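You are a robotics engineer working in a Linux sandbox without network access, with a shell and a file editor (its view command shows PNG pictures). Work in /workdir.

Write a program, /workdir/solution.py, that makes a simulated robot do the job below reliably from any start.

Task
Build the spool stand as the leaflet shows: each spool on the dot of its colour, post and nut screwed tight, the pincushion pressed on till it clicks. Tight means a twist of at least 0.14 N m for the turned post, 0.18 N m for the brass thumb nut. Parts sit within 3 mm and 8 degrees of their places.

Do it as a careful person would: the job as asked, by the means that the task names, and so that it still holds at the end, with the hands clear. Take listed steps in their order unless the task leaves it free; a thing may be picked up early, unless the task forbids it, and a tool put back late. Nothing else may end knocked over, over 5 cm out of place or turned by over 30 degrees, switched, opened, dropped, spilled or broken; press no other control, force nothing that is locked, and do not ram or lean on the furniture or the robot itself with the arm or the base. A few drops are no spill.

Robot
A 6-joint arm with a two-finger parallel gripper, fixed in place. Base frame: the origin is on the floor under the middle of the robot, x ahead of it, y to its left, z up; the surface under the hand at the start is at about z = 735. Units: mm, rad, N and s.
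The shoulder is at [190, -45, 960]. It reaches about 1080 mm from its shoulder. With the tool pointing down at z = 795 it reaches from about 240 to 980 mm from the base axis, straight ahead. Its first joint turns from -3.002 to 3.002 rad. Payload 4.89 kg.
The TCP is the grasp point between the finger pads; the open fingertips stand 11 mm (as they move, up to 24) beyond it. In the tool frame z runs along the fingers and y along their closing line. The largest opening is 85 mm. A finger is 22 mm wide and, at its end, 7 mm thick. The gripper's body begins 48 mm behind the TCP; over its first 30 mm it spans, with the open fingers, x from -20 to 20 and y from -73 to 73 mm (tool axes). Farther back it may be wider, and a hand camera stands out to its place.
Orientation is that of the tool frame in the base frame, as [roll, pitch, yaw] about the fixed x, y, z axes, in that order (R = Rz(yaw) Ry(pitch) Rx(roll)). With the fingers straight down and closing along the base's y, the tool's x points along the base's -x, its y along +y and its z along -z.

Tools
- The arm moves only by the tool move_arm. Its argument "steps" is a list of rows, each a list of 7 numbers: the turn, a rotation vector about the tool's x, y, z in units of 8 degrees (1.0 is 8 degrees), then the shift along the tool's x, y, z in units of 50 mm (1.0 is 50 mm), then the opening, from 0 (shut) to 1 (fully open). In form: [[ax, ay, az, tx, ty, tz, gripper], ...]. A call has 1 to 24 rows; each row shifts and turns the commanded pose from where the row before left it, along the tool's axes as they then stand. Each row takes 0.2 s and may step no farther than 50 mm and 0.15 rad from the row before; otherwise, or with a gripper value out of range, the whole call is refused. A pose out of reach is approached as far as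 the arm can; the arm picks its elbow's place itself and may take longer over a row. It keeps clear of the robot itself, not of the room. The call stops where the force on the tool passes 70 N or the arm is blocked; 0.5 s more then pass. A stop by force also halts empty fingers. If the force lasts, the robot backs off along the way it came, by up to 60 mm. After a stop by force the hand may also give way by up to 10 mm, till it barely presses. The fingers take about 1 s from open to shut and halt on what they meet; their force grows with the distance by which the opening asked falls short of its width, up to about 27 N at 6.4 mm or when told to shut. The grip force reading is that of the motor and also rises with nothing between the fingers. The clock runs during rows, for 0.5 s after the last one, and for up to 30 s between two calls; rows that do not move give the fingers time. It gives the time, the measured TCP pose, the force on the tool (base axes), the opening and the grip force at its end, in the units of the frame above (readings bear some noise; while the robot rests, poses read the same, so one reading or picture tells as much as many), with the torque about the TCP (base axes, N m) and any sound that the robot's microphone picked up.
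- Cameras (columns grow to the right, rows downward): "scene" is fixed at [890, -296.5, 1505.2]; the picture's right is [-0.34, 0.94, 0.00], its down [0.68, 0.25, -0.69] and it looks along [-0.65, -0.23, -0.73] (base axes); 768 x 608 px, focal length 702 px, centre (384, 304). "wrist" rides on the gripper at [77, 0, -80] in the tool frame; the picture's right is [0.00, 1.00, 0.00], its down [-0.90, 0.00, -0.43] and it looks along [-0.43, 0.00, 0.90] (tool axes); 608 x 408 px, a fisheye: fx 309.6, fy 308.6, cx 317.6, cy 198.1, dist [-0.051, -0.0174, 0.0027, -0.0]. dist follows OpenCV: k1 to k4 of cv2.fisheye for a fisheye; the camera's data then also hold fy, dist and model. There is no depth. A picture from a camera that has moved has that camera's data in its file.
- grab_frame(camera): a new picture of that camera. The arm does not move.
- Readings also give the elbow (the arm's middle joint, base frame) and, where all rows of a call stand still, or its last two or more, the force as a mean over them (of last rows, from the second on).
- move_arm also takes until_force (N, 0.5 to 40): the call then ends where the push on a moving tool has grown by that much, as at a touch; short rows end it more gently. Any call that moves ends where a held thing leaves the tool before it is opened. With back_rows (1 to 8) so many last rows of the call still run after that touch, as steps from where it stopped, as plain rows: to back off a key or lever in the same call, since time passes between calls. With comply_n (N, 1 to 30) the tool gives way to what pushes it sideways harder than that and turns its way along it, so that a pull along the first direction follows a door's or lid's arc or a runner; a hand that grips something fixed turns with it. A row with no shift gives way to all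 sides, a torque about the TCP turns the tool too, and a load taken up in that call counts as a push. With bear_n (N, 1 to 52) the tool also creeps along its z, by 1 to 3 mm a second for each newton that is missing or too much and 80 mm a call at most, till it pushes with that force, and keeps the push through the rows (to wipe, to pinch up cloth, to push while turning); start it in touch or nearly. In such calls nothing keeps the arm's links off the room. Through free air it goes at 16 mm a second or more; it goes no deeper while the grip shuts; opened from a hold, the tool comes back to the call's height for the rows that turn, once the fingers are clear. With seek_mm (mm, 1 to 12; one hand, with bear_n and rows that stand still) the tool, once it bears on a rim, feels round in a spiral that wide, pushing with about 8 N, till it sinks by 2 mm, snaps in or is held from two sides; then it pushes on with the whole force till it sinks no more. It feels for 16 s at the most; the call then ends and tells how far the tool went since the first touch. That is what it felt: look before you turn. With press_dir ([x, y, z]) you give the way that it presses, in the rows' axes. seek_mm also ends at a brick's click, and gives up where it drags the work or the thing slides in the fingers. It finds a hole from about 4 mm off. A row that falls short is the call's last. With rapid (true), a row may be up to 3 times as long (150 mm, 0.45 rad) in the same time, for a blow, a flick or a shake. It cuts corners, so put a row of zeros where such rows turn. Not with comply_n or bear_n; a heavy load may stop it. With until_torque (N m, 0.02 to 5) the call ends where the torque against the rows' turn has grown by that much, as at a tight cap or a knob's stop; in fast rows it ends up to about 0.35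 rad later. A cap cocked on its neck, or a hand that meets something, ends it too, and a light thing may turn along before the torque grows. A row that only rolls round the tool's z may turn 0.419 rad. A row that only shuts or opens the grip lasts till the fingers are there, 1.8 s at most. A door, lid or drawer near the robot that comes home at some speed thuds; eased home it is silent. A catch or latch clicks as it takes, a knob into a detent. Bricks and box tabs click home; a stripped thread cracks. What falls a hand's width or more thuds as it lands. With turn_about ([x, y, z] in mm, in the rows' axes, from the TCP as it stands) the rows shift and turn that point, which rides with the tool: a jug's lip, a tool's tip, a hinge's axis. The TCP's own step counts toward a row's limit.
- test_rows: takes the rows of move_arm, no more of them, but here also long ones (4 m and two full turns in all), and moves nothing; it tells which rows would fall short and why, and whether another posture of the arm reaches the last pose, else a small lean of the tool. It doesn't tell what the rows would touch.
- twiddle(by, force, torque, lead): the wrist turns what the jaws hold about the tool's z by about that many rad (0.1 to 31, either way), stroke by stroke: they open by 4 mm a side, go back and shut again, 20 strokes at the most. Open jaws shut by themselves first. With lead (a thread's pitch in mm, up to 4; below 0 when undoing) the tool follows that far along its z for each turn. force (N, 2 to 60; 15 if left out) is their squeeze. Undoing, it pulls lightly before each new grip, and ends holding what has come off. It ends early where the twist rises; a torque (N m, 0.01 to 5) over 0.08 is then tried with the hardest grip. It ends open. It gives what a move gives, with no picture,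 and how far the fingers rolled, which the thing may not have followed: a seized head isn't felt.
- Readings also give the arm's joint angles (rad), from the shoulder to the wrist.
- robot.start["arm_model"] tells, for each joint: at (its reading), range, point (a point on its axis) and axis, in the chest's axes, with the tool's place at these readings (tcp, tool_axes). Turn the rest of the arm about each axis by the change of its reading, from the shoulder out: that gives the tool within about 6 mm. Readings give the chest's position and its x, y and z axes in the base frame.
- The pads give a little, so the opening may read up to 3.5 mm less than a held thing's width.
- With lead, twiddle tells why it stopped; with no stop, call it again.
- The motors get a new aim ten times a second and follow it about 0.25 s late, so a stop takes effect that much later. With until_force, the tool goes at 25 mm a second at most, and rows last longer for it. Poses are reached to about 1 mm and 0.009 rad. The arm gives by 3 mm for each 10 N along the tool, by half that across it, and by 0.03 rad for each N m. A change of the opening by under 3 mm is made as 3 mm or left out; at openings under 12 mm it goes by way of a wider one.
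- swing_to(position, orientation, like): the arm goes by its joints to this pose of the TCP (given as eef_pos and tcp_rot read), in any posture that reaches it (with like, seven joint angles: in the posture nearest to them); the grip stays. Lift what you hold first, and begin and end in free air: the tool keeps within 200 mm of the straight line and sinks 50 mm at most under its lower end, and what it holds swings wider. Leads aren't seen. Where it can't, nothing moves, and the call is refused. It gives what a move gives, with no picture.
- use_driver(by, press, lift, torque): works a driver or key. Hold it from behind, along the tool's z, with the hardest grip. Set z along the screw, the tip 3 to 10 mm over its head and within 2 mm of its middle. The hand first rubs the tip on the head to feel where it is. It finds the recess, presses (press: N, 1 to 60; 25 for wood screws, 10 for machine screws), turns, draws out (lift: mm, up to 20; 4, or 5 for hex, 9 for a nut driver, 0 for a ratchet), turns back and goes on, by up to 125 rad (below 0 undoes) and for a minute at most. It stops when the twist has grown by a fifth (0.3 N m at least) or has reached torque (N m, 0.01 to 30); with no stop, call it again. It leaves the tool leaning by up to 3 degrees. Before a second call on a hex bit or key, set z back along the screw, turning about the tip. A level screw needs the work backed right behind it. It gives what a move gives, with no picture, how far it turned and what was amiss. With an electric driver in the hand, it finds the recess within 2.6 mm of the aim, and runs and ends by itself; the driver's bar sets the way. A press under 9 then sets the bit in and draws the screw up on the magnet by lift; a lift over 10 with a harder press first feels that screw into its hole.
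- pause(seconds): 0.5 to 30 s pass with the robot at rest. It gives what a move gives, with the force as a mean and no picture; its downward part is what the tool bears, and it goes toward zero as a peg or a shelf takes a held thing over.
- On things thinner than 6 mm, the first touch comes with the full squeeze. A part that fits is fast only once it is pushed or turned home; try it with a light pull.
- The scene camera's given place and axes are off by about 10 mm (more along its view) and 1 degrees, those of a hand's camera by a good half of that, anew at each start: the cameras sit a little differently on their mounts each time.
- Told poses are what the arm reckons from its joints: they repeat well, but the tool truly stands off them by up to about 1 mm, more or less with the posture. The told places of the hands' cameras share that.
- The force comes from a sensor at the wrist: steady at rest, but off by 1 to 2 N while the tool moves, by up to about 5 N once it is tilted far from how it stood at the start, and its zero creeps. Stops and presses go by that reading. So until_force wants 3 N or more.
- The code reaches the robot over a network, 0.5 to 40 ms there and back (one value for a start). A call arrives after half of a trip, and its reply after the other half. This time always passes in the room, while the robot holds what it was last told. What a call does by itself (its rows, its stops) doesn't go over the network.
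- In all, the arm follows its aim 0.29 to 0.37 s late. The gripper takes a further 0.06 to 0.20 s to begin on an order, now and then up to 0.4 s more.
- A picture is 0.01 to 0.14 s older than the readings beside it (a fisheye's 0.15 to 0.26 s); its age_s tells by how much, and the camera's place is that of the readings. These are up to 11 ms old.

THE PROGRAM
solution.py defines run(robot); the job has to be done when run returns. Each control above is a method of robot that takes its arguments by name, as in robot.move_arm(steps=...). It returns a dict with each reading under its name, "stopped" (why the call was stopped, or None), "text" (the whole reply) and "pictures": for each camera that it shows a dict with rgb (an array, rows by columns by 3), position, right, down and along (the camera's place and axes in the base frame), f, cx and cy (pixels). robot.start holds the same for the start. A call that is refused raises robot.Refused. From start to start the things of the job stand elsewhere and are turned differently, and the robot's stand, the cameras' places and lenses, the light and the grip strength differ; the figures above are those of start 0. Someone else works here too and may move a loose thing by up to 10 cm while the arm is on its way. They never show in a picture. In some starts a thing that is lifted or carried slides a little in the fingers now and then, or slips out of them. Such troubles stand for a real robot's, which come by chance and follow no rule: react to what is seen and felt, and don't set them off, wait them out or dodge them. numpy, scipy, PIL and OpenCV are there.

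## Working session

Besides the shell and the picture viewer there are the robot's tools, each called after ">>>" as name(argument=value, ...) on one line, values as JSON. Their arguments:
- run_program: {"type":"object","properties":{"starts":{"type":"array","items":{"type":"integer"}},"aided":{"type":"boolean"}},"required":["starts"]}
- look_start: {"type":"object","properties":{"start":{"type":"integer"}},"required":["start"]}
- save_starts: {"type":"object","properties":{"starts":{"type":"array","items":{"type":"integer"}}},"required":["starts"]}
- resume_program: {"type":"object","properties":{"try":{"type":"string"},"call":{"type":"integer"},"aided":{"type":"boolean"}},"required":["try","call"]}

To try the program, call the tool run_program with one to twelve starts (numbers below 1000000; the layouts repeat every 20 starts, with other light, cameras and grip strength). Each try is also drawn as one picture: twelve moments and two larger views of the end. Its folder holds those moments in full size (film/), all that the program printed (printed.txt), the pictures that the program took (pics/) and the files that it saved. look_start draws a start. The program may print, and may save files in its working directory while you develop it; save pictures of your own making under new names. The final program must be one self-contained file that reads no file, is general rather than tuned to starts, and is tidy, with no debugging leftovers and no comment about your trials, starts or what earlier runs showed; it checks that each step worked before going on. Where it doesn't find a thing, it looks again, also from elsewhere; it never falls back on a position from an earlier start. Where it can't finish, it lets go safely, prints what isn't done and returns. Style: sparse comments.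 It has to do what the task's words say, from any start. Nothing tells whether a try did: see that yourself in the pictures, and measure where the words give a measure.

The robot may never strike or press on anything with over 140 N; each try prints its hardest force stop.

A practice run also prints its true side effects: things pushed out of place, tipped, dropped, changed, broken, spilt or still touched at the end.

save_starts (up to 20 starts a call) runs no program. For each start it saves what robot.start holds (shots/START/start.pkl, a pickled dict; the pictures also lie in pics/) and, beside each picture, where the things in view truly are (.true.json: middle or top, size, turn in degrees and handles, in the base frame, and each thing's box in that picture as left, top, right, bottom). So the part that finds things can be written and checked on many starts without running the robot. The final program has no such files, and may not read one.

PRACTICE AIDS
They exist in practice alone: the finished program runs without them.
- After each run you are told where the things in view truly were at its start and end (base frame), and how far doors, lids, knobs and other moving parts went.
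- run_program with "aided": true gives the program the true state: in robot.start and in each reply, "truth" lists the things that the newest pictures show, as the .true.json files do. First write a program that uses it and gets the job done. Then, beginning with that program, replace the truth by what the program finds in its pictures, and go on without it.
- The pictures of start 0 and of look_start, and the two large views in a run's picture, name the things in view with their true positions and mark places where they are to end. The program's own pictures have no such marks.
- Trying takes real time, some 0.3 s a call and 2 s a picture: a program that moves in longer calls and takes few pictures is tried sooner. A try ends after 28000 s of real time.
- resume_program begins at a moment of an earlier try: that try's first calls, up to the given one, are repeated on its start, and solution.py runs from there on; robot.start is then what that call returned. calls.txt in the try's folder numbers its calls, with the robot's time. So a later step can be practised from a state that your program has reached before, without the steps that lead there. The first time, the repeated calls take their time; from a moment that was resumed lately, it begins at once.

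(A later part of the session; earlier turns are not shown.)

```bash
cd /workdir; cat src/a_head.py src/b_view.py src/c_foot.py
```

```text
"""Builds the spool stand: post, spools, upper tier, nut, bobbins, thimble, pincushion.

Lengths are in mm and angles in rad. A hand pose is (x, y, z, yaw, tilt, roll).
"""
import copy
from functools import lru_cache

import cv2
import numpy as np
from scipy import ndimage
from scipy.optimize import least_squares

PI = np.pi
UP = np.array([0.0, 0.0, 1.0])
NOMINAL_TABLE = 735.0


class Trouble(Exception):
    """A step went wrong in a way that calls for another attempt."""


class OutOfReach(Trouble):
    """The arm fell short of a pose."""


class Lost(Exception):
    """The job cannot go on."""


def turn(vector):
    return cv2.Rodrigues(np.asarray(vector, float))[0]


def turn_between(a, b):
    """Rotation vector, in the axes of a, that takes a to b."""
    return cv2.Rodrigues(a.T @ b)[0].ravel()


def hand_axes(yaw, tilt, roll=0.0):
    """A positive tilt leans the hand toward the yaw's direction, with the camera on top."""
    return turn([0, 0, yaw]) @ turn([roll, 0, 0]) @ turn([0, tilt, 0]) @ np.diag([-1.0, 1.0, -1.0])


def heading(angle):
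    angle = np.asarray(angle, float)
    return np.stack([np.cos(angle), np.sin(angle), 0 * angle], -1)


def wrap(angle, period=2 * PI):
    return (angle + period / 2) % period - period / 2


def norm(v):
    return np.linalg.norm(v, axis=-1)


def unit(v):
    return v / (norm(v)[..., None] + 1e-9)


# ---------------------------------------------------------------- the hand's shape

def fingertip(opening):
    """How far the fingertips stand beyond the TCP."""
    return float(np.interp(opening, [0, 35, 48, 65, 85], [24, 23.5, 21.5, 18, 11]))


def finger_links(opening):
    """Each link of one finger: half its width and its corners in the tool's y and z."""
    y, z = opening / 2, fingertip(opening)
    return [(11, [(y, z), (y + 7, z), (y + 14, z - 8), (y + 14, z - 38), (y, z - 38)]),
            (14, [(y, z - 37), (y + 12, z - 34), (y + 31, z - 46), (y + 24, z - 57), (y, z - 50)]),
            (14, [(y + 31, z - 46), (66, -70), (54, -78), (y + 21, z - 55)]),
            (20, [(y + 14, z - 42), (22, -80), (6, -80), (y, z - 42)])]


def finger_points(opening, spacing):
    """Points on the surface of each link of both fingers, in tool axes."""
    clouds = []
    for half, corners in finger_links(opening):
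        rim = np.concatenate([np.linspace(a, b, int(norm(np.subtract(a, b)) / spacing) + 1, False)
                              for a, b in zip(corners, corners[1:] + corners[:1])])
        cloud = np.concatenate([np.c_[np.full(len(rim), x), rim] for x in (-half, 0, half)])
        clouds += [cloud, cloud * [1, -1, 1]]
    return clouds


@lru_cache
def hand_balls(opening):
    """Balls (x, y, z, radius) in tool axes that cover the fingers, gripper and camera."""
    fingers = np.concatenate(finger_points(opening, 6))
    return np.r_[np.c_[fingers, np.zeros(len(fingers))],
                 [(0, -20, -68, 20), (0, 20, -68, 20), (0, 0, -115, 40), (0, 0, -150, 40),
                  (0, 0, -195, 45), (0, 0, -240, 45), (80, 0, -86, 28), (90, 0, -105, 26),
                  (45, 0, -115, 30), (-47, -20, -110, 20), (-47, 20, -110, 20),
                  (-48, 0, -105, 20), (-44, 0, -132, 24)]]


# ---------------------------------------------------------------- pictures

# Each material's tint lies near a path, given relative to the table's tint: spread and corners.
MATERIALS = {
    "red": (0.16, (0.65, -0.08), (1.0, 0.05), (0.8, 0.24)),
    "orange": (0.11, (0.5, -0.42), (0.66, -0.72)),
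    "yellow": (0.14, (0.15, -0.65), (0.22, -1.25)),
    "green": (0.17, (-0.2, -0.5), (-0.48, -0.67), (-0.55, -0.42)),
    "blue": (0.13, (-0.12, 0.36), (-0.52, 0.72)),
    "purple": (0.14, (0.33, 0.27), (0.34, 0.78)),
    "cloth": (0.17, (0.62, 0.0), (1.0, 0.27), (1.2, 0.0)),
    "wood": (0.08, (0.2, -0.04), (0.4, -0.34)),
    "sheen": (0.09, (0.03, 0.17), (0.36, -0.28)),
    "birch": (0.09, (-0.16, 0.16), (0.15, -0.2)),
    "brass": (0.15, (0.14, -0.45), (0.3, -1.4)),
    "china": (0.12, (-0.38, 0.12), (-0.75, 0.22)),
    "steel": (0.09, (-0.03, 0.14), (-0.2, 0.33)),
    "pale": (0.09, (0.03, -0.03), (-0.16, 0.16))}


def chroma(rgb):
    """Log ratios red/green and blue/green; a colour cast only shifts them."""
    log = np.log(np.asarray(rgb, np.float32) + 6)
    return np.stack([log[..., 0] - log[..., 1], log[..., 2] - log[..., 1]], -1)


def pick(image, uv):
    """Bilinear samples of an image at pixel positions of any shape."""
    flat = np.asarray(uv, np.float32).reshape(-1, 2)
    grid = np.resize(flat, (len(flat) // 1024 + 1, 1024, 2))
    out = cv2.remap(image, grid, None, cv2.INTER_LINEAR, borderMode=cv2.BORDER_REPLICATE)
    return out.reshape(-1, *image.shape[2:])[:len(flat)].reshape(uv.shape[:-1] + image.shape[2:])


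class View:
    """A picture and the geometry between it and the room."""

    def __init__(self, picture, mount=np.zeros(6)):
        self.rgb = self.raw = cv2.GaussianBlur(picture["rgb"].astype(np.float32), (0, 0), 0.7)
        self.focal = np.array([picture["f"], picture.get("fy", picture["f"])])
        self.middle = np.array([picture["cx"], picture["cy"]])
        self.lens = picture["dist"] if picture.get("model") == "fisheye" else None
        u, _, v = np.linalg.svd(np.array([picture[k] for k in ("right", "down", "along")]).T)
        self.told = np.array(picture["position"], float), u @ v
        self.clear = np.pad(np.ones(np.subtract(self.rgb.shape[:2], 4), np.float32), 2)
        self.maps = {}
        self.remount(mount)

    def remount(self, mount):
        place, axes = self.told
        self.place, self.axes = place + axes @ mount[:3], axes @ turn(mount[3:])

    def bend(self, angle):
        k, a2 = self.lens, angle * angle
        return 1 + a2 * (k[0] + a2 * (k[1] + a2 * k[2]))

    def pixel(self, points):
        q = (points - self.place) @ self.axes
        if self.lens is None:
            return self.middle + self.focal * q[..., :2] / np.maximum(q[..., 2:], 1)
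        off = np.hypot(q[..., 0], q[..., 1]) + 1e-9
        angle = np.minimum(np.arctan2(off, q[..., 2]), 1.5)
        return self.middle + self.focal * q[..., :2] * (angle * self.bend(angle) / off)[..., None]

    def mask_hand(self, hand, opening, grow):
        """Marks what the fingers and the rim of the lens cover."""
        self.hand, self.opening = hand, opening
        rows, columns = np.indices(self.clear.shape)
        off = np.hypot(columns - self.middle[0], rows - self.middle[1])
        self.clear = np.pad(np.float32(off < 0.93 * self.focal[0])[2:-2, 2:-2], 2)
        self.mask(finger_points(opening, 10), grow)

    def mask(self, clouds, grow):
        """Marks what these clouds of points, given in tool axes, cover."""
        covered = np.zeros(self.clear.shape, np.uint8)
        for cloud in clouds:
            uv = self.pixel(self.hand[0] + cloud @ self.hand[1].T)
            cv2.fillConvexPoly(covered, cv2.convexHull(uv.astype(np.int32)), 1)
        self.clear[cv2.dilate(covered, np.ones((2 * grow + 1,) * 2, np.uint8)) > 0] = 0

    def unmasked(self):
        view = copy.copy(self)
        view.clear = np.ones_like(self.clear)
        return view

    def shows(self, uv):
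        return pick(self.clear, uv) > 0.99

    def balance(self, table):
        """Takes the table's tint as neutral and stresses colour, which shadows leave alone."""
        self.tint = chroma(self.raw) - np.float32(table)
        even = self.raw * np.exp(-np.float32([table[0], 0, table[1]]))
        grey = even.mean(-1, keepdims=True)
        self.rgb = grey + 2.2 * (even - grey)
        self.maps = {}

    def grain(self, blur=0):
        """Edge direction at each pixel as a double-angle vector, of length 1 on a clear edge."""
        if ("grain", blur) not in self.maps:
            light = norm(self.rgb)[..., None] + 40
            dx, dy = (cv2.Sobel(self.rgb, -1, *d) / (8 * light) for d in ((1, 0), (0, 1)))
            xx, yy, xy = (dx * dx).sum(-1), (dy * dy).sum(-1), (dx * dy).sum(-1)
            field = np.stack([xx - yy, 2 * xy], -1) / (xx + yy + 0.04 ** 2)[..., None]
            self.maps["grain", blur] = cv2.GaussianBlur(field, (0, 0), 0.6 + blur)
        return self.maps["grain", blur]

    def likeness(self, material, scale):
        """How much each pixel looks like the material, from 0 to 1, at scale pixels a mm."""
        key = 4 * int(3 * scale) + 5 if material == "hole" else material.split()[0]
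        if key not in self.maps:
            if material == "hole":
                light = self.raw.max(-1) + 10
                disc = cv2.getStructuringElement(cv2.MORPH_ELLIPSE, (key, key))
                like = 2.6 - 2.8 * light / cv2.morphologyEx(light, cv2.MORPH_CLOSE, disc)
            else:
                like, (spread, *path) = 0, MATERIALS[key]
                for first, last in zip(path, path[1:]):
                    line, offset = np.subtract(last, first), self.tint - first
                    offset -= np.clip(offset @ line / (line @ line), 0, 1)[..., None] * line
                    like = np.maximum(like, np.exp(-0.5 * (norm(offset) / spread) ** 2))
            self.maps[key] = np.clip(like, 0, 1).astype(np.float32)
        return self.maps[key]

    def yellow_lines(self, point, fine, coarse):
        """How much yellower each pixel is than what lies round it; sizes in mm at the point."""
        scale, yellow = self.focal[0] / norm(self.place - point), -self.tint[..., 1]
        return (cv2.GaussianBlur(yellow, (0, 0), fine * scale)
                - cv2.GaussianBlur(yellow, (0, 0), coarse * scale))

    def edges(self, points, tangents, reach):
        """The strongest edge across each piece of outline: pixels, normals and contrasts."""
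        uv = self.pixel(points)
        normal = unit(self.pixel(points + 0.1 * tangents) - uv)[:, ::-1] * [1, -1]
        steps = np.arange(-reach - 1, reach + 1.1, 0.5)
        strip = pick(self.rgb, uv[:, None] + steps[:, None] * normal[:, None])
        slope = norm(strip[:, 2:] - strip[:, :-2])
        bias = 1 - 0.4 * (steps[2:-2] / reach) ** 2
        peak, each = (slope[:, 1:-1] * bias).argmax(1) + 1, np.arange(len(uv))
        before, top, after = (slope[each, peak + i] for i in (-1, 0, 1))
        fine = np.clip(0.5 * (after - before) / np.maximum(2 * top - before - after, 1e-3), -1, 1)
        found = uv + (steps[peak + 1] + 0.5 * fine)[:, None] * normal
        crest = (top >= before) & (top >= after) & self.shows(found)
        return found, normal, crest * top / (norm(strip[each, peak + 1]) + 40)


# ---------------------------------------------------------------- the foot

FOOT_TOP, FOOT_RADIUS, DOT_RING, DOT_RADIUS = 23.7, 78.0, 55.0, 20.0
DOTS = {"red": (0.60, 0.20), "orange": (0.25, -0.35), "yellow": (-0.12, -0.65),
        "green": (-0.60, -0.43), "blue": (-0.48, 0.56), "purple": (0.12, 0.60)}


def spot_foot(view, near, span):
    """Best match for the ring of coloured dots: (score, x, y, direction of the red dot)."""
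    cell = 4.0
    xs = np.arange(-span, span + 1, cell)
    floor = np.stack(np.meshgrid(near[0] + xs, near[1] + xs, NOMINAL_TABLE + FOOT_TOP,
                                 indexing="ij"), -1)[:, :, 0]
    uv = view.pixel(floor)
    tint = chroma(pick(view.raw, uv)) * view.shows(uv)[..., None]
    reach = np.arange(-18, 19) * cell
    patch = np.stack(np.meshgrid(reach, reach, 0.0, indexing="ij"), -1)[:, :, 0]
    disc = (norm(patch) < 72).astype(np.float32)
    spread = (cv2.filter2D(tint * tint, -1, disc)
              - cv2.filter2D(tint, -1, disc) ** 2 / disc.sum()).sum(-1)
    best = (0.0, 0.0, 0.0, 0.0)
    for red in np.arange(24) * PI / 12:
        model = np.zeros(disc.shape + (2,), np.float32)
        for k, colour in enumerate(DOTS.values()):
            model[norm(patch - DOT_RING * heading(red + k * PI / 3)) < DOT_RADIUS] = colour
        model = (model - model[disc > 0].mean(0)) * disc[..., None]
        match = sum(cv2.filter2D(tint[..., i], -1, model[..., i]) for i in range(2))
        match /= np.sqrt((spread + 0.02 * disc.sum()) * (model ** 2).sum())
        at = np.unravel_index(match.argmax(), match.shape)
        best = max(best, (float(match[at]), *floor[at][:2], red))
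    return best


def dot_outlines(foot):
    around = np.arange(40) * PI / 20
    dots = foot[:3] + DOT_RING * heading(foot[3] + np.arange(6) * PI / 3)
    points = (dots[:, None] + DOT_RADIUS * heading(around)).reshape(-1, 3)
    return points, np.tile(heading(around + PI / 2), (6, 1))


def fit_dots(view, near):
    """The foot (x, y, z, direction of red) as this picture alone has it, or None."""
    score, x, y, red = spot_foot(view, near, 120)
    centre = np.array([x, y, near[2]])
    points, tangents = dot_outlines(np.r_[centre, red])

    def outline(_, shift, axes):
        return centre + shift + (points - centre) @ axes.T, tangents @ axes.T

    if score > 0.6:
        shift, axes = settle(outline, [view], np.eye(3), [UP], centre, (8, 8, 6, 4, 3))
        return np.r_[centre + shift, red + np.arctan2(axes[1, 0], axes[0, 0])]


def calibrate(views, foot):
    """Fits the camera's mount and the foot to the dots' outlines: (foot, mount, quality)."""
    fits = [(view, fit_dots(view, foot)) for view in views]
    seen = [(view, view.edges(*dot_outlines(fit), 4)) for view, fit in fits if fit is not None]
    state = np.r_[foot, np.zeros(6)]
    if len(seen) < 5:
        return foot, state[4:], 0

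    def misfit(trial):
        points, errors = dot_outlines(trial)[0], []
        for view, (found, normal, contrast) in seen:
            view.remount(trial[4:])
            errors.append(((view.pixel(points) - found) * normal).sum(1) * (contrast > 0.02))
        prior = np.r_[trial[2] - foot[2], trial[4:7], 600 * trial[7:]] * 0.02
        return np.concatenate(errors + [prior])

    for scale in 3, 1, 0.6, 0.6:
        state = least_squares(misfit, state, loss="cauchy", f_scale=scale, x_scale="jac").x
        errors = np.abs(misfit(state)[:-7])
        seen = [(view, view.edges(*dot_outlines(state), 3)) for view, _ in seen]
    return state[:4], state[4:], np.mean((errors > 0) & (errors < 1))


def table_tint(views, foot):
    rings = np.concatenate([r * heading(np.arange(60) * PI / 30) for r in (100, 120, 140, 160)])
    samples = []
    for view in views:
        uv = view.pixel(foot[:3] - FOOT_TOP * UP + rings)
        samples.append(pick(view.raw, uv[view.shows(uv)]))
    samples = np.concatenate(samples)
    light = samples.max(1)
    usable = (light > np.percentile(light, 5)) & (light <= max(245, np.percentile(light, 15)))
    return np.median(chroma(samples[usable]), 0)
```

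```bash
cd /workdir; cat src/d_shape.py src/e_find.py
```

```text
# ---------------------------------------------------------------- the parts

def across(axis):
    first = unit(np.cross(axis, [0.31, 0.83, 0.46]))
    return first, np.cross(axis, first)


class Shape:
    """A turned part. Its profile runs from the underside's middle round to the top's middle,
    as (radius, height, material of the band that starts there)."""

    def __init__(self, name, main, profile):
        self.name = name
        self.corners = np.array([p[:2] for p in profile], float)
        self.materials = [p[2] for p in profile[:-1]]
        self.bands = np.diff(self.corners, axis=0)
        self.normals = unit(self.bands[:, ::-1] * [1, -1])
        self.radius, self.height = self.corners.max(0)
        self.size = np.hypot(self.radius, self.height / 2)
        self.main = main
        bent = (self.normals[1:] * self.normals[:-1]).sum(1) < 0.75
        self.creased = [False] + [b or self.materials[i] != self.materials[i + 1]
                                  for i, b in enumerate(bent)]

    def girth(self, height):
        return np.interp(height, self.corners[:, 1] + 1e-6 * np.arange(len(self.corners)),
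                         self.corners[:, 0], 0, 0)


def spool_shape(colour):
    return Shape(colour + " spool", colour, [
        (0, 0, "hole"), (3.4, 0, "birch"), (14.5, 0, "birch"), (14.5, 3, colour),
        (14.5, 37, "birch"), (14.5, 39.7, "birch"), (3.4, 39.7, "hole"), (0, 39.7)])


SPOOLS = [spool_shape(colour) for colour in DOTS]
POST = Shape("post", "wood", [
    (0, 0, "hole"), (4, 0, "wood"), (15.2, 0, "wood"), (15.2, 10.5, "wood"), (12, 15.5, "wood"),
    (12, 33.5, "wood"), (14.3, 41, "wood"), (14.3, 77, "wood"), (15.2, 79, "wood"),
    (15.2, 85.3, "wood"), (3.8, 85.3, "steel"), (3.8, 120.6, "steel"), (0, 120.6)])
NUT = Shape("nut", "brass", [
    (0, 0, "hole"), (4, 0, "brass"), (11.6, 0, "brass"), (11.6, 11.6, "brass"),
    (13.5, 15, "brass"), (13.5, 35.8, "brass"), (3.7, 35.8, "brass pin"),
    (3.7, 42.2, "brass pin"), (1.5, 45.7, "brass pin"), (0, 45.7)])
TIER = Shape("upper tier", "wood", [
    (0, 0, "sheen"), (55, 0, "sheen"), (55, 6.6, "sheen"), (11.8, 7.8, "sheen"),
    (11.8, 23.8, "sheen"), (4.3, 23.8, "hole"), (0, 23.8)])
BOBBIN = Shape("bobbin", "steel", [
    (0, 0, "hole"), (2.8, 0, "steel"), (10.3, 0, "steel"), (10.3, 11.8, "steel"),
    (2.8, 11.8, "hole"), (0, 11.8)])
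THIMBLE = Shape("thimble", "china", [
    (0, 0, "china"), (9.4, 0, "china"), (9.4, 3, "china"), (7.6, 19.2, "china"),
    (5.1, 23.4, "china"), (0, 23.4)])
CUSHION = Shape("pincushion", "cloth", [
    (0, 0, "wood"), (13, 0, "wood"), (24.1, 5, "wood"), (24.1, 16, "cloth"), (24, 21, "cloth"),
    (22.9, 26, "cloth"), (20.2, 31, "cloth"), (17.1, 35.5, "cloth"), (8, 39.7, "cloth"), (0, 40.3)])
# The angles from upright at which each part comes to rest, the likeliest first.
LEANS = {POST: (PI / 2, 0), NUT: (PI / 2, 0), TIER: (0,), THIMBLE: (0, PI / 2, PI),
         CUSHION: (0, 2.3, 1.6, 2.5, 2.05, 1.8, 2.8, PI),
         **dict.fromkeys([BOBBIN, *SPOOLS], (0, PI / 2))}


@lru_cache
def cylinder(radius, height):
    return Shape("cylinder", "wood", [
        (0, 0, "wood"), (radius, 0, "wood"), (radius, height, "wood"), (0, height)])


class Body:
    """A shape at a place: base is the middle of its underside."""

    def __init__(self, shape, base, axis=UP):
        self.shape, self.base, self.axis = shape, np.array(base, float), np.array(axis, float)

    def at(self, height):
        return self.base + height * self.axis

    @property
    def middle(self):
        return self.at(self.shape.height / 2)

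    @property
    def lying(self):
        return self.axis[2] < 0.5

    @property
    def lowest(self):
        return self.base[2] + (self.shape.corners @ [-norm(self.axis[:2]), self.axis[2]]).min()

    def within(self, place, axes):
        """This body in the given frame's coordinates."""
        return Body(self.shape, (self.base - place) @ axes, self.axis @ axes)

    def carried(self, place, axes):
        return Body(self.shape, place + axes @ self.base, axes @ self.axis)

    def balls(self):
        """Balls of no size on the body's rims."""
        angle = np.arange(12)[:, None] * PI / 6
        out = np.c_[np.cos(angle), np.sin(angle)] @ across(self.axis)
        points = np.concatenate([self.at(h) + r * out for r, h in self.shape.corners[1:-1]])
        return np.c_[points, np.zeros(len(points))]

    def moved(self, shift=0.0, axes=np.eye(3)):
        """This body shifted, and turned about its middle."""
        axis = axes @ self.axis
        return Body(self.shape, self.middle + shift - axis * self.shape.height / 2, axis)

    def polar(self, points):
        offset = points - self.base
        height = offset @ self.axis
        return np.sqrt(np.maximum((offset * offset).sum(-1) - height ** 2, 0)), height

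    def distance(self, points):
        """From points to the body's surface, below zero inside it."""
        radius, height = self.polar(points)
        q = np.stack([radius, height], -1)[..., None, :] - self.shape.corners[:-1]
        bands = self.shape.bands
        share = np.clip((q * bands).sum(-1) / (bands * bands).sum(-1), 0, 1)
        gap = norm(q - share[..., None] * bands).min(-1)
        return np.where(radius < self.shape.girth(height), -gap, gap)

    def hides(self, points, eye):
        """Which of the points lie behind this body as seen from the eye."""
        sight = unit(eye - points)
        nearest = ((self.middle - points) * sight).sum(-1)
        steps = np.maximum(nearest[:, None] + np.linspace(-1, 1, 28) * self.shape.size, 1.5)
        radius, height = self.polar(points[:, None] + steps[..., None] * sight[:, None])
        return ((radius < self.shape.girth(height) - 0.3) & (height > 0.3)
                & (height < self.shape.height - 0.3)).any(1)

    def outline(self, eye, spacing):
        """Points and tangents of the edges that an eye would see."""
        shape, axis = self.shape, self.axis
        first, second = across(axis)
        points, tangents = [], []
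        for i in range(1, len(shape.bands)):
            radius, height = shape.corners[i]
            count = int(2 * PI * max(radius, 7) / spacing)
            angle = np.arange(count)[:, None] * 2 * PI / count
            out = np.cos(angle) * first + np.sin(angle) * second
            ring = self.at(height) + radius * out
            sight = unit(eye - ring)
            facing = np.array([((r * out + h * axis) * sight).sum(1)
                               for r, h in shape.normals[i - 1:i + 1]])
            hollow = shape.normals[i - 1] @ shape.bands[i] > 1e-6
            if hollow:
                keep = (facing.min(0) > 0.1) & shape.creased[i]
            else:
                keep = (facing.max(0) > 0) & ((facing.min(0) < 0) | shape.creased[i])
            points.append(ring[keep])
            tangents.append(np.cross(axis, out)[keep])
        eye_radius, eye_height = self.polar(eye)
        toward = unit(eye - self.at(eye_height))
        for corner, band, (r, h) in zip(shape.corners, shape.bands, shape.normals):
            cosine = (corner[0] * r - (eye_height - corner[1]) * h) / (eye_radius * r + 1e-9)
            if r > 0.1 and abs(cosine) < 0.8:
                count = max(round(norm(band) / spacing), 1)
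                along = corner + (np.arange(count)[:, None] + 0.5) / count * band
                for sine in np.sqrt(1 - cosine ** 2) * np.array([1, -1]):
                    out = cosine * toward + sine * np.cross(axis, toward)
                    points.append(self.base + along @ [out, axis])
                    tangents.append(np.tile(unit(band @ [out, axis]), (count, 1)))
        points, tangents = np.concatenate(points), np.concatenate(tangents)
        keep = ~self.hides(points, eye)
        return points[keep], tangents[keep]

    def surface(self, eye, spacing):
        """Points that an eye would see, by material."""
        shape, axis = self.shape, self.axis
        first, second = across(axis)
        patches = {}
        for corner, band, (r, h), material in zip(shape.corners, shape.bands, shape.normals,
                                                  shape.materials):
            if norm(band) < 4 and material != "hole":
                continue
            count = max(int(norm(band) * (2 * corner[0] + band[0]) * PI / spacing ** 2), 10)
            share = 0.15 + 0.7 * (np.arange(count)[:, None] + 0.5) / count
            radius, height = (corner + share * band).T
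            angle = np.arange(count)[:, None] * 2.4
            out = np.cos(angle) * first + np.sin(angle) * second
            points = self.at(height[:, None]) + radius[:, None] * out * (material != "hole" or 0.5)
            points = points[((r * out + h * axis) * unit(eye - points)).sum(1) > 0.3]
            patches.setdefault(material, []).append(points[~self.hides(points, eye)])
        return {material: np.concatenate(points) for material, points in patches.items()}


def edge_key(view, points, tangents):
    """What View.grain reads where an edge runs along these tangents."""
    x, y = np.moveaxis(unit(view.pixel(points + 0.1 * tangents) - view.pixel(points)), -1, 0)
    return np.stack([y * y - x * x, -2 * x * y], -1)


def edge_match(view, points, tangents, blur=0):
    """How well the picture's edges run along these outlines, from -1 to 1."""
    grain = pick(view.grain(blur), view.pixel(points))
    return (grain * edge_key(view, points, tangents)).sum(-1).mean(-1)


def unhidden(points, view, body, others):
    keep = np.ones(len(points), bool)
    sight = unit(view.place - body.middle)
    for other in others:
        offset = other.middle - body.middle
        reach = body.shape.size + other.shape.size
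        if other is not body and norm(offset - max(offset @ sight, 0) * sight) < reach:
            keep &= ~other.hides(points, view.place)
    return keep


def settle(outline, views, shifts, turns, centre, reaches, stiffness=0.05):
    """Slides and turns an outline onto the pictures' edges. Returns the shift and the turn."""
    shift, axes = np.zeros(3), np.eye(3)
    for reach in reaches:
        rates, errors, weights = [], [], []
        for view in views:
            points, tangents = outline(view, shift, axes)
            if len(points) < 3:
                continue
            uv = view.pixel(points)
            found, normal, contrast = view.edges(points, tangents, reach)
            aligned = (pick(view.grain(), found) * edge_key(view, points, tangents)).sum(1)
            motions = list(shifts) + [np.cross(t, points - centre - shift) / 30 for t in turns]
            rates.append(np.stack([((view.pixel(points + 0.1 * m) - uv) * normal).sum(1) * 10
                                   for m in motions], -1))
            errors.append(((found - uv) * normal).sum(1))
            weights.append(np.clip(contrast / 0.12, 0, 1) * np.clip(aligned, 0, 1))
        if not rates:
            break
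        rates, errors, weights = map(np.concatenate, (rates, errors, weights))
        step = np.zeros(rates.shape[1])
        for scale in reach * np.array([1, 0.5, 0.3, 0.25]):
            weighted = rates.T * weights / (1 + ((errors - rates @ step) / scale) ** 2) ** 2
            step = np.linalg.solve(weighted @ rates + stiffness * np.eye(len(step)),
                                   weighted @ errors)
        shift = shift + step[:len(shifts)] @ np.reshape(shifts, (-1, 3))
        axes = turn(step[len(shifts):] @ np.reshape(turns, (-1, 3)) / 30) @ axes
    return shift, axes


def refine(body, views, shifts, turns=(), others=(), reaches=(3, 2, 1.5)):
    def outline(view, shift, axes):
        points, tangents = body.moved(shift, axes).outline(view.place, 1.5)
        keep = unhidden(points, view, body, others)
        return points[keep], tangents[keep]

    return body.moved(*settle(outline, views, shifts, turns, body.middle, reaches))


# ---------------------------------------------------------------- finding parts

FLAT = np.eye(3)[:2]


def agreement(body, views, shifts, others=(), blur=0.0):
    """How well the pictures bear out the body at each shift, by edges and by colours: 0 to 1."""
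    sums = {}

    def add(key, values, shown):
        total, count = sums.get(key, (0, 0))
        sums[key] = total + (values * shown).sum(1), count + shown.sum(1)

    spacing = max(body.shape.size / 7, 2.5)
    for view in views:
        scale = view.focal[0] / norm(view.place - body.middle)
        points, tangents = body.outline(view.place, spacing)
        keep = unhidden(points, view, body, others)
        uv = view.pixel(points[keep] + shifts[:, None])
        grain = pick(view.grain(min(int(blur * scale), 4)), uv)
        add("edge", (grain * edge_key(view, points[keep], tangents[keep])).sum(-1), view.shows(uv))
        for material, points in body.surface(view.place, 1.6 * spacing).items():
            uv = view.pixel(points[unhidden(points, view, body, others)] + shifts[:, None])
            add(material, pick(view.likeness(material, scale), uv), view.shows(uv))
    total, count = sums.pop("edge")
    score = np.clip(total / (count + 10), 0.01, 1)
    for material, (total, count) in sums.items():
        like = (total + 1) / (count + 2)
        score = score * np.minimum(like / 0.6, 1) ** (0.3 if material == "steel" else 0.7)
    return score


def lattice(directions, span, step):
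    ticks = np.arange(-round(span / step), round(span / step) + 1) * step
    return np.stack(np.meshgrid(*[ticks] * len(directions)), -1).reshape(-1, len(directions)) @ directions


def locate(body, views, span, shifts=FLAT, spin=None, angle=0.0, others=()):
    """The best fit near the body, within span along the shifts and angle about spin: (score, body)."""
    step = np.clip(span / 7, 1, 5.5)
    while True:
        tried = []
        swing = 1.3 * step / body.shape.size
        for turned in lattice(np.eye(1), angle, swing)[:, 0] if angle else [0.0]:
            trial = body.moved(axes=turn(spin * turned)) if angle else body
            offsets = lattice(shifts, span, step)
            scores = agreement(trial, views, offsets, others, 0.4 * step)
            tried.append((scores.max(), trial.moved(offsets[scores.argmax()])))
        body = max(tried, key=lambda t: t[0])[1]
        if step < 1.6:
            break
        span, angle, step = 1.3 * step, angle and swing, step / 2.2
    body = refine(body, views, shifts, [spin] if angle else [], others)
    return agreement(body, views, np.zeros((1, 3)), others)[0], body


def best_views(views, point, count):
    good = [v for v in views if v.shows(v.pixel(point + lattice(FLAT, 8, 8))).all()]
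    return sorted(good, key=lambda v: norm(v.place - point))[:count]


def leads(views, material, height, size, centre, span, count):
    """Places where the pictures agree on a patch of the material of about this size."""
    cell = min(size / 1.5, 4.0)
    side = 2 * round(span / cell) + 1
    places = (np.array([*centre[:2], height]) + lattice(FLAT, span, cell)).reshape(side, side, 3)
    total, weight = 0, 0.3
    for view in views:
        uv = view.pixel(places)
        share = view.shows(uv) * ((view.place[2] - height) / norm(places - view.place)) ** 3
        like = view.likeness(material, view.focal[0] / (view.place[2] - height))
        total, weight = total + share * pick(like, uv), weight + share
    mean = total / weight
    blob = (ndimage.gaussian_filter(mean, 0.6 * size / cell)
            - ndimage.gaussian_filter(mean, 1.5 * size / cell))
    peaks = (blob == ndimage.maximum_filter(blob, int(2 * size / cell) + 5)) & (blob > 0.015)
    return places[peaks][np.argsort(-blob[peaks])][:count]


def resting(shape, place, level, lean=0.0, direction=0.0):
    """The shape on a level surface, its top leaning toward the direction."""
    axis = np.cos(lean) * UP + np.sin(lean) * heading(direction)
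    body = Body(shape, [*place[:2], level] - axis * shape.height / 2, axis)
    return body.moved((level - body.lowest) * UP)


def locate_resting(shape, place, level, lean, views, span, others):
    start = resting(shape, place, level, lean)
    return locate(start, views, span, FLAT, UP, PI * (0 < lean < PI), others)


def search(shape, lean, views, level, centre, span, others=()):
    """All fits of the shape on a level surface, best first."""
    height = level + 7 if shape is TIER else resting(shape, centre, level, lean).middle[2]
    count = 24 if shape is BOBBIN else 8
    places = [(place, 10 + 0.45 * shape.size)
              for place in leads(views, shape.main, height, shape.radius, centre, span, count)]
    if "hole" in shape.materials[-1] and not lean:
        places += [(place, 5) for place in
                   leads(views, "hole", level + shape.height, 3, centre, span, 3 * count)]
    fits = []
    for place, slack in places:
        seen = best_views(views, place, 4)
        found = [body for score, body in fits if score > 0.4]
        if seen and all(body.distance(place) > 0 for body in [*others, *found]):
            fits.append(locate_resting(shape, place, level, lean, seen, slack, others))
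    return sorted(fits, key=lambda fit: -fit[0])
```

```bash
cd /workdir; cat src/f_arm.py src/g_ground.py src/h_stand.py
```

```text
# ---------------------------------------------------------------- the arm

EASY = np.array([400.0, -450.0])  # the arm reaches here however the hand is turned
LINK_RADIUS = 62.0


def pose_of(place, yaw, tilt=0.0, roll=0.0):
    return np.array([*place, yaw, tilt, roll], float)


def raised(pose, height):
    return pose + [0, 0, height, 0, 0, 0]


class Arm:
    """Moves the hand between poses and knows which poses the joints allow."""

    def __init__(self, robot):
        self.robot, self.reading = robot, robot.start
        self.opening, self.barred, self.clicked = 85.0, [], False
        model = robot.start["arm_model"]
        chest, origin = np.array(robot.start["chest axes"]).T, robot.start["chest position"]
        self.used = [i for i, (low, high) in enumerate(model["range"]) if high > low]
        self.rest, self.limits = (np.array(model[k])[self.used] for k in ("at", "range"))
        self.pivots = np.array(model["point"])[self.used] @ chest.T + origin
        self.shafts = np.array(model["axis"])[self.used] @ chest.T
        self.tool = chest @ model["tcp"] + origin, chest @ np.array(model["tool_axes"]).T
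        self.sync()

    def measured(self):
        roll, pitch, yaw = self.reading["tcp_rot"]
        axes = turn([0, 0, yaw]) @ turn([0, pitch, 0]) @ turn([roll, 0, 0])
        return np.array(self.reading["eef_pos"], float), axes

    def sync(self, frame=None):
        self.place, self.axes = frame or self.measured()
        joints, axes = self.reading["joint angles"], self.axes
        about = joints[0] - joints[-1]
        yaw = about + wrap(np.arctan2(-axes[0, 1], axes[1, 1]) - about)
        self.pose = pose_of(self.place, yaw, np.arctan2(axes[2, 0], -axes[2, 2]),
                            np.arcsin(axes[2, 1]))

    def chain(self, joints):
        axes, shift, pivots, shafts = np.eye(3), np.zeros(3), [], []
        for pivot, shaft, angle in zip(self.pivots, self.shafts, joints - self.rest):
            pivots.append(axes @ pivot + shift)
            shafts.append(axes @ shaft)
            step = turn(shaft * angle)
            shift, axes = shift + axes @ (pivot - step @ pivot), axes @ step
        return axes @ self.tool[0] + shift, axes @ self.tool[1], np.array(pivots), np.array(shafts)

    def links(self, joints):
        """Points along the arm from the elbow to the middle of the wrist."""
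        _, _, pivots, shafts = self.chain(joints)
        pivots[-1] += shafts[-1] * ((pivots[-2] - pivots[-1]) @ shafts[-1])
        return np.linspace(pivots[2:-1], pivots[3:], 6).reshape(-1, 3)

    def posture(self, pose):
        """The joint angles at this pose, or None if it is out of reach."""
        if any(norm(pose[:2] - other[:2]) < 25 and norm(pose[3:] - other[3:]) < 0.1
               for other in self.barred):
            return None
        now, then = pose[:2] - self.pivots[0, :2], self.tool[0][:2] - self.pivots[0, :2]
        joints = self.rest.copy()
        joints[0] += wrap(np.arctan2(now[1], now[0]) - np.arctan2(then[1], then[0]))
        joints[-1] = joints[0] - pose[3]
        if abs(joints[-1]) > 3.8:
            return None
        goal = hand_axes(*pose[3:])
        for _ in range(25):
            place, axes, pivots, shafts = self.chain(joints)
            error = np.r_[pose[:3] - place, 200 * axes @ turn_between(axes, goal)]
            if error @ error < 4:
                spare = np.minimum(joints - self.limits[:, 0], self.limits[:, 1] - joints)
                folded = joints[4] > 2.62  # the hand would meet the forearm
                return joints if spare.min() > 0.05 and spare[2] > 0.25 and not folded else None
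            jacobian = np.c_[np.cross(shafts, place - pivots), 200 * shafts].T
            step = np.linalg.solve(jacobian.T @ jacobian + 25 * np.eye(6), jacobian.T @ error)
            joints += step * min(1, 0.5 / np.abs(step).max())
        return None

    def strain(self, pose):
        """A cost that grows as the arm swings toward the robot's mast; infinite out of reach."""
        joints = self.posture(pose)
        past = np.inf if joints is None else -1.845 - joints[0] - 0.4 * max(joints[1] - 0.4, 0)
        return 1000 * max(past, 0) if past < 0.14 else np.inf

    def nearest(self, pose, strain=0.0):
        """The pose, drawn in as far as is needed to reach it."""
        pose = pose.copy()
        while self.strain(pose) > strain and norm(EASY - pose[:2]) > 10:
            pose[:2] += 8 * unit(EASY - pose[:2])
        return pose

    def rows(self, goal, step, swing=0.13):
        start, rows = self.pose, []
        count = int(max(norm((goal - start)[:3]) / step, norm((goal - start)[3:]) / swing)) + 1
        for i in range(1, count + 1):
            pose = start + (goal - start) * i / count
            axes = hand_axes(*pose[3:])
            rows.append([*turn_between(self.axes, axes) / np.radians(8),
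                         *(pose[:3] - self.place) @ self.axes / 50, self.opening / 85])
            self.place, self.axes, self.pose = pose[:3], axes, pose
        return [[float(v) for v in row] for row in rows]

    def manages(self, goals):
        """Whether the arm can go through these poses; if in doubt, the robot is asked."""
        if all(self.strain(goal) == 0 and abs(goal[4]) < 0.85 for goal in goals):
            return True
        probe = copy.copy(self)
        goals = [pose_of([*EASY, NOMINAL_TABLE + 250], goals[0][3]), *goals]
        rows = [row for goal in goals for row in probe.rows(goal, 500, 1.5)]
        return "fall short" not in self.robot.test_rows(steps=rows)["text"]

    def drive(self, rows, **options):
        self.reading = self.robot.move_arm(steps=rows, **options)
        heard = self.reading["text"].partition("heard")[2].partition("\n")[0]
        self.clicked |= "snap" in heard or "click" in heard

    def move(self, *goals, step=40.0, **guards):
        """Go through the poses. Returns why the arm stopped short, or None."""
        rows = [row for goal in goals for row in self.rows(np.asarray(goal, float), step)]
        for i in range(0, len(rows), 24):
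            self.drive(rows[i:i + 24], **guards)
            short = "out of reach" in self.reading["text"] and "out of reach"
            if self.reading["stopped"] or short:
                self.sync()
                return self.reading["stopped"] or short
        return None

    def grip(self, opening):
        self.opening = float(np.clip(opening, 0, 85))
        self.drive([[0.0] * 6 + [self.opening / 85]])
        return self.width

    def feel_round(self):
        """Bears down lightly and spirals till the held part sinks onto its pin."""
        self.drive([[0.0] * 7] * 2, bear_n=8, seek_mm=4, press_dir=(-self.axes[2]).tolist())
        self.sync()
        return self.reading["stopped"]

    def wait(self, seconds=0.5):
        self.reading = self.robot.pause(seconds=seconds)

    @property
    def width(self):
        return self.reading["gripper_width"]


# ---------------------------------------------------------------- the table

def signed_distance(mask):
    return ndimage.distance_transform_edt(~mask) - ndimage.distance_transform_edt(mask)


class Ground:
    """The table from above: where it is bare and where other things stand on it.

    Pale things are leaflets, which rise from their front edge by SLOPE up to PEAK and have
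    steep sides. Anything else counts as at least BLOCK high.
    """
    CELL, SPAN = 5.0, 600.0
    SLOPE, PEAK, BLOCK = 1.8, 275.0, 145.0

    def __init__(self, views, centre, level, bodies):
        self.level, side = level, 2 * round(self.SPAN / self.CELL) + 1
        places = np.array([*centre[:2], level]) + lattice(FLAT, self.SPAN, self.CELL)
        self.places = places = places.reshape(side, side, 3)
        votes, pale, weight = 0, 0, 0.01
        for view in views:
            uv = view.pixel(places)
            share = view.shows(uv) * ((view.place[2] - level) / norm(places - view.place)) ** 3
            white = view.likeness("steel", 1) + view.likeness("pale", 1) > 0.4
            plain = (norm(view.tint - [0.02, -0.04]) < 0.15) | white & (view.raw.max(-1) > 222)
            plain &= cv2.GaussianBlur(norm(view.grain()), (0, 0), 2.5) < 0.3
            for body in bodies:
                near = norm(places - body.middle) < body.shape.size + 3 * body.shape.height
                share[near] *= ~body.hides(places[near], view.place)
            votes, weight = votes + share * pick(plain.astype(np.float32), uv), weight + share
            pale = pale + share * pick(white.astype(np.float32), uv)
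        bare = votes / weight > 0.45
        for body in bodies:
            bare |= body.distance(places + body.shape.radius * UP * body.lying) < 14
        labels, _ = ndimage.label(signed_distance(bare) < -3)
        bare = signed_distance(labels == labels[side // 2, side // 2]) <= 3
        top = cv2.fillConvexPoly(np.zeros(bare.shape, np.uint8),
                                 cv2.convexHull(np.argwhere(bare.T).astype(np.int32)), 1) > 0
        labels, _ = ndimage.label(signed_distance(signed_distance(top & ~bare) < -4) <= 4)
        taken = (labels > 0) & (np.bincount(labels.ravel()) * self.CELL ** 2 > 5000)[labels]
        # Past the table's edge there is air, except behind something that stands at that edge.
        inward = ndimage.distance_transform_edt(signed_distance(top) > -6, return_indices=True)[1]
        taken = (taken | taken[inward[0], inward[1]]) & ~bare
        blocks = taken & (ndimage.gaussian_filter(taken * (pale / weight - 0.3), 8) < 0)
        depth = np.where(blocks, ndimage.distance_transform_edt(taken),
                         ndimage.distance_transform_edt(taken, (1, 4))) * self.CELL
        heights = np.maximum(np.minimum(20 + self.SLOPE * depth, self.PEAK) * taken,
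                             self.BLOCK * blocks)
        solid = np.arange(0, self.PEAK + 120, self.CELL) < heights[..., None]
        self.to_things = self.CELL * np.where(solid, 0.5 - ndimage.distance_transform_edt(solid),
                                              ndimage.distance_transform_edt(~solid) - 0.5)
        self.to_rim = (-signed_distance(top & ~taken) * self.CELL).astype(np.float32)

    def cells(self, points):
        return (points[..., :2] - self.places[0, 0, :2]) / self.CELL

    def room(self, points):
        """How far the points are from the nearest place that is not bare table."""
        return pick(self.to_rim, self.cells(points))

    def distance(self, points):
        cells = np.c_[self.cells(points)[:, ::-1], (points[:, 2] - self.level) / self.CELL]
        return ndimage.map_coordinates(self.to_things, cells.T, order=1, mode="nearest")

# ---------------------------------------------------------------- the stand

TIER_RING, TIER_SEAT, FIFTH = 41.75, 85.5, 2 * PI / 5


def pin_direction(base, views, about, span, pins=range(5), others=()):
    """Where the tier's first pin points, by the lack of blue in brass: (contrast, direction)."""
    angles = about + np.linspace(-span, span, 2 * int(span / 0.004) + 1)
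    feet = base + TIER_RING * heading(angles[:, None] + FIFTH * np.array(pins))
    points = (feet[:, :, None] + np.linspace(10, 20, 6)[:, None] * UP).reshape(len(angles), -1, 3)
    total, count = 0, 2
    for view in views:
        ridge, uv = view.yellow_lines(base, 0.6, 3), view.pixel(points)
        shown = view.shows(uv)
        for other in others:
            for row in (0, -1):
                shown &= ~other.hides(points[row], view.place)
        total, count = total + (pick(ridge, uv) * shown).sum(1), count + shown.sum(1)
    contrast = total / count
    return contrast.max(), angles[contrast.argmax()]


def seam_direction(cushion, view):
    """Where one of the pincushion's eight seams points."""
    rings = np.linspace(CUSHION.corners[5:8], CUSHION.corners[6:9], 3, False).reshape(-1, 2)
    angles = np.tile(np.arange(192) * PI / 96, len(rings))
    radius, height = np.repeat(rings, 192, 0).T[..., None]
    points = cushion.at(height) + radius * heading(angles)
    uv = view.pixel(points)
    seams = np.maximum(pick(view.yellow_lines(cushion.middle, 0.4, 1.2), uv), 0)
    seams *= view.shows(uv) & ~cushion.hides(points, view.place)
    return np.angle(seams @ np.exp(8j * angles)) / 8


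class Slot:
    """A part's place on a pin. Heights count from the foot's top: of the pin's tip, and of the
    part's underside where it first rests and where it ends."""

    def __init__(self, shape, ring, angle, tip, seat, rest=None):
        self.shape, self.ring, self.angle = shape, ring, angle
        self.tip, self.seat, self.rest = tip, seat, rest or seat
        self.upper = seat > TIER_SEAT
        self.height, self.done = None, False

    @property
    def filled(self):
        return self.height is not None


class Stand:
    """The foot and what has been built on it; twist is the tier's turn from the red dot."""

    def __init__(self, foot):
        self.centre, self.red, self.twist = np.array(foot[:3]), foot[3], 0.0
        self.tier = Slot(TIER, 0, 0, 120.8, TIER_SEAT)
        self.slots = [
            Slot(POST, 0, 0, 10.8, 0, rest=5.3),
            *(Slot(shape, DOT_RING, k * PI / 3, 32.3, 0.2) for k, shape in enumerate(SPOOLS)),
            self.tier,
            Slot(NUT, 0, 0, 120.8, 109.3, rest=117),
            *(Slot(BOBBIN if k < 4 else THIMBLE, TIER_RING, k * FIFTH, 110.5, 93.3)
              for k in range(5)),
            Slot(CUSHION, 0, 0, 155.3, 145.3, rest=146.3)]

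    def direction(self, slot):
        return self.red + slot.angle + self.twist * slot.upper

    def point(self, slot, height):
        return self.centre + slot.ring * heading(self.direction(slot)) + height * UP

    def body(self, slot):
        return Body(slot.shape, self.point(slot, slot.height))

    def foot(self):
        return Body(cylinder(FOOT_RADIUS, FOOT_TOP), self.centre - FOOT_TOP * UP)

    def bodies(self):
        return [self.foot()] + [self.body(slot) for slot in self.slots if slot.filled]

    def bare_pins(self):
        return [Body(cylinder(4, slot.tip - slot.seat), self.point(slot, slot.seat))
                for slot in self.slots
                if not slot.filled and (slot.ring or slot.shape is POST)
                and (self.tier.filled or not slot.upper)]

    def landmarks(self, view, others):
        """The edges of the uppermost level that this picture can show."""
        if self.tier.filled:
            points, tangents = self.body(self.tier).outline(view.place, 1.5)
        else:
            points, tangents = dot_outlines(np.r_[self.centre, self.red])
        keep = view.shows(view.pixel(points))
        for body in [*self.bodies(), *others]:
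            keep &= ~body.hides(points, view.place)
        return points[keep], tangents[keep]

    def sight(self, view, others=()):
        """Corrects the stand's place by a picture. False if it is not where it was."""
        points, tangents = self.landmarks(view, others)
        if len(points) < 70:
            return True
        offsets = lattice(FLAT, 10, 1)
        offset = offsets[edge_match(view, points + offsets[:, None], tangents, 1).argmax()]

        def outline(_, shift, axes):
            return self.centre + offset + shift + (points - self.centre) @ axes.T, tangents @ axes.T

        shift, axes = settle(outline, [view], np.eye(3), [] if self.tier.filled else [UP],
                             self.centre + offset, (3, 3, 2, 1.5))
        match = edge_match(view, *outline(view, shift, axes))
        shift += offset
        if match < (0.3 if norm(shift) < 2.5 else 0.52) or abs(shift[2]) > 4:
            return False
        self.centre, self.red = self.centre + shift, self.red + np.arctan2(axes[1, 0], axes[0, 0])
        if self.tier.filled:
            self.sight_pins(view, 0.06, others)
        return True

    def seek(self, views):
        """Finds the stand anew by the foot's rim, and its turn by the colours on it."""
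        score, foot = locate(self.foot(), views, 120)
        if score < 0.15 or self.tier.filled and norm(foot.base[:2] - self.centre[:2]) < 5:
            return
        self.centre[:2], reds, votes = foot.base[:2], self.red + np.linspace(-PI, PI, 180), 0
        for view in views:
            for slot in self.slots[1:7]:
                places = self.centre + DOT_RING * heading(reds + slot.angle)
                if slot.filled:
                    toward = unit((view.place - places) * [1, 1, 0])
                    places += slot.shape.radius * toward + 12 * UP
                uv = view.pixel(places[:, None] + lattice(FLAT, 10, 5))
                votes += (pick(view.likeness(slot.shape.main, 1), uv) * view.shows(uv)).sum(1)
        self.red = reds[ndimage.gaussian_filter1d(votes, 3, mode="wrap").argmax()]
        if self.tier.filled:
            self.sight_pins(views[-1], 0.25)

    def sight_pins(self, view, span, others=()):
        """Measures the tier's twist by its bare pins. False if they do not show."""
        pins = [round(slot.angle / FIFTH) for slot in self.slots
                if slot.ring == TIER_RING and not slot.filled]
        if not pins:
            return False
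        contrast, direction = pin_direction(self.point(self.tier, TIER_SEAT), [view],
                                            self.red + self.twist, span, pins,
                                            [*self.bodies(), *others])
        if contrast > 0.2:
            self.twist = direction - self.red
        return contrast > 0.2
```

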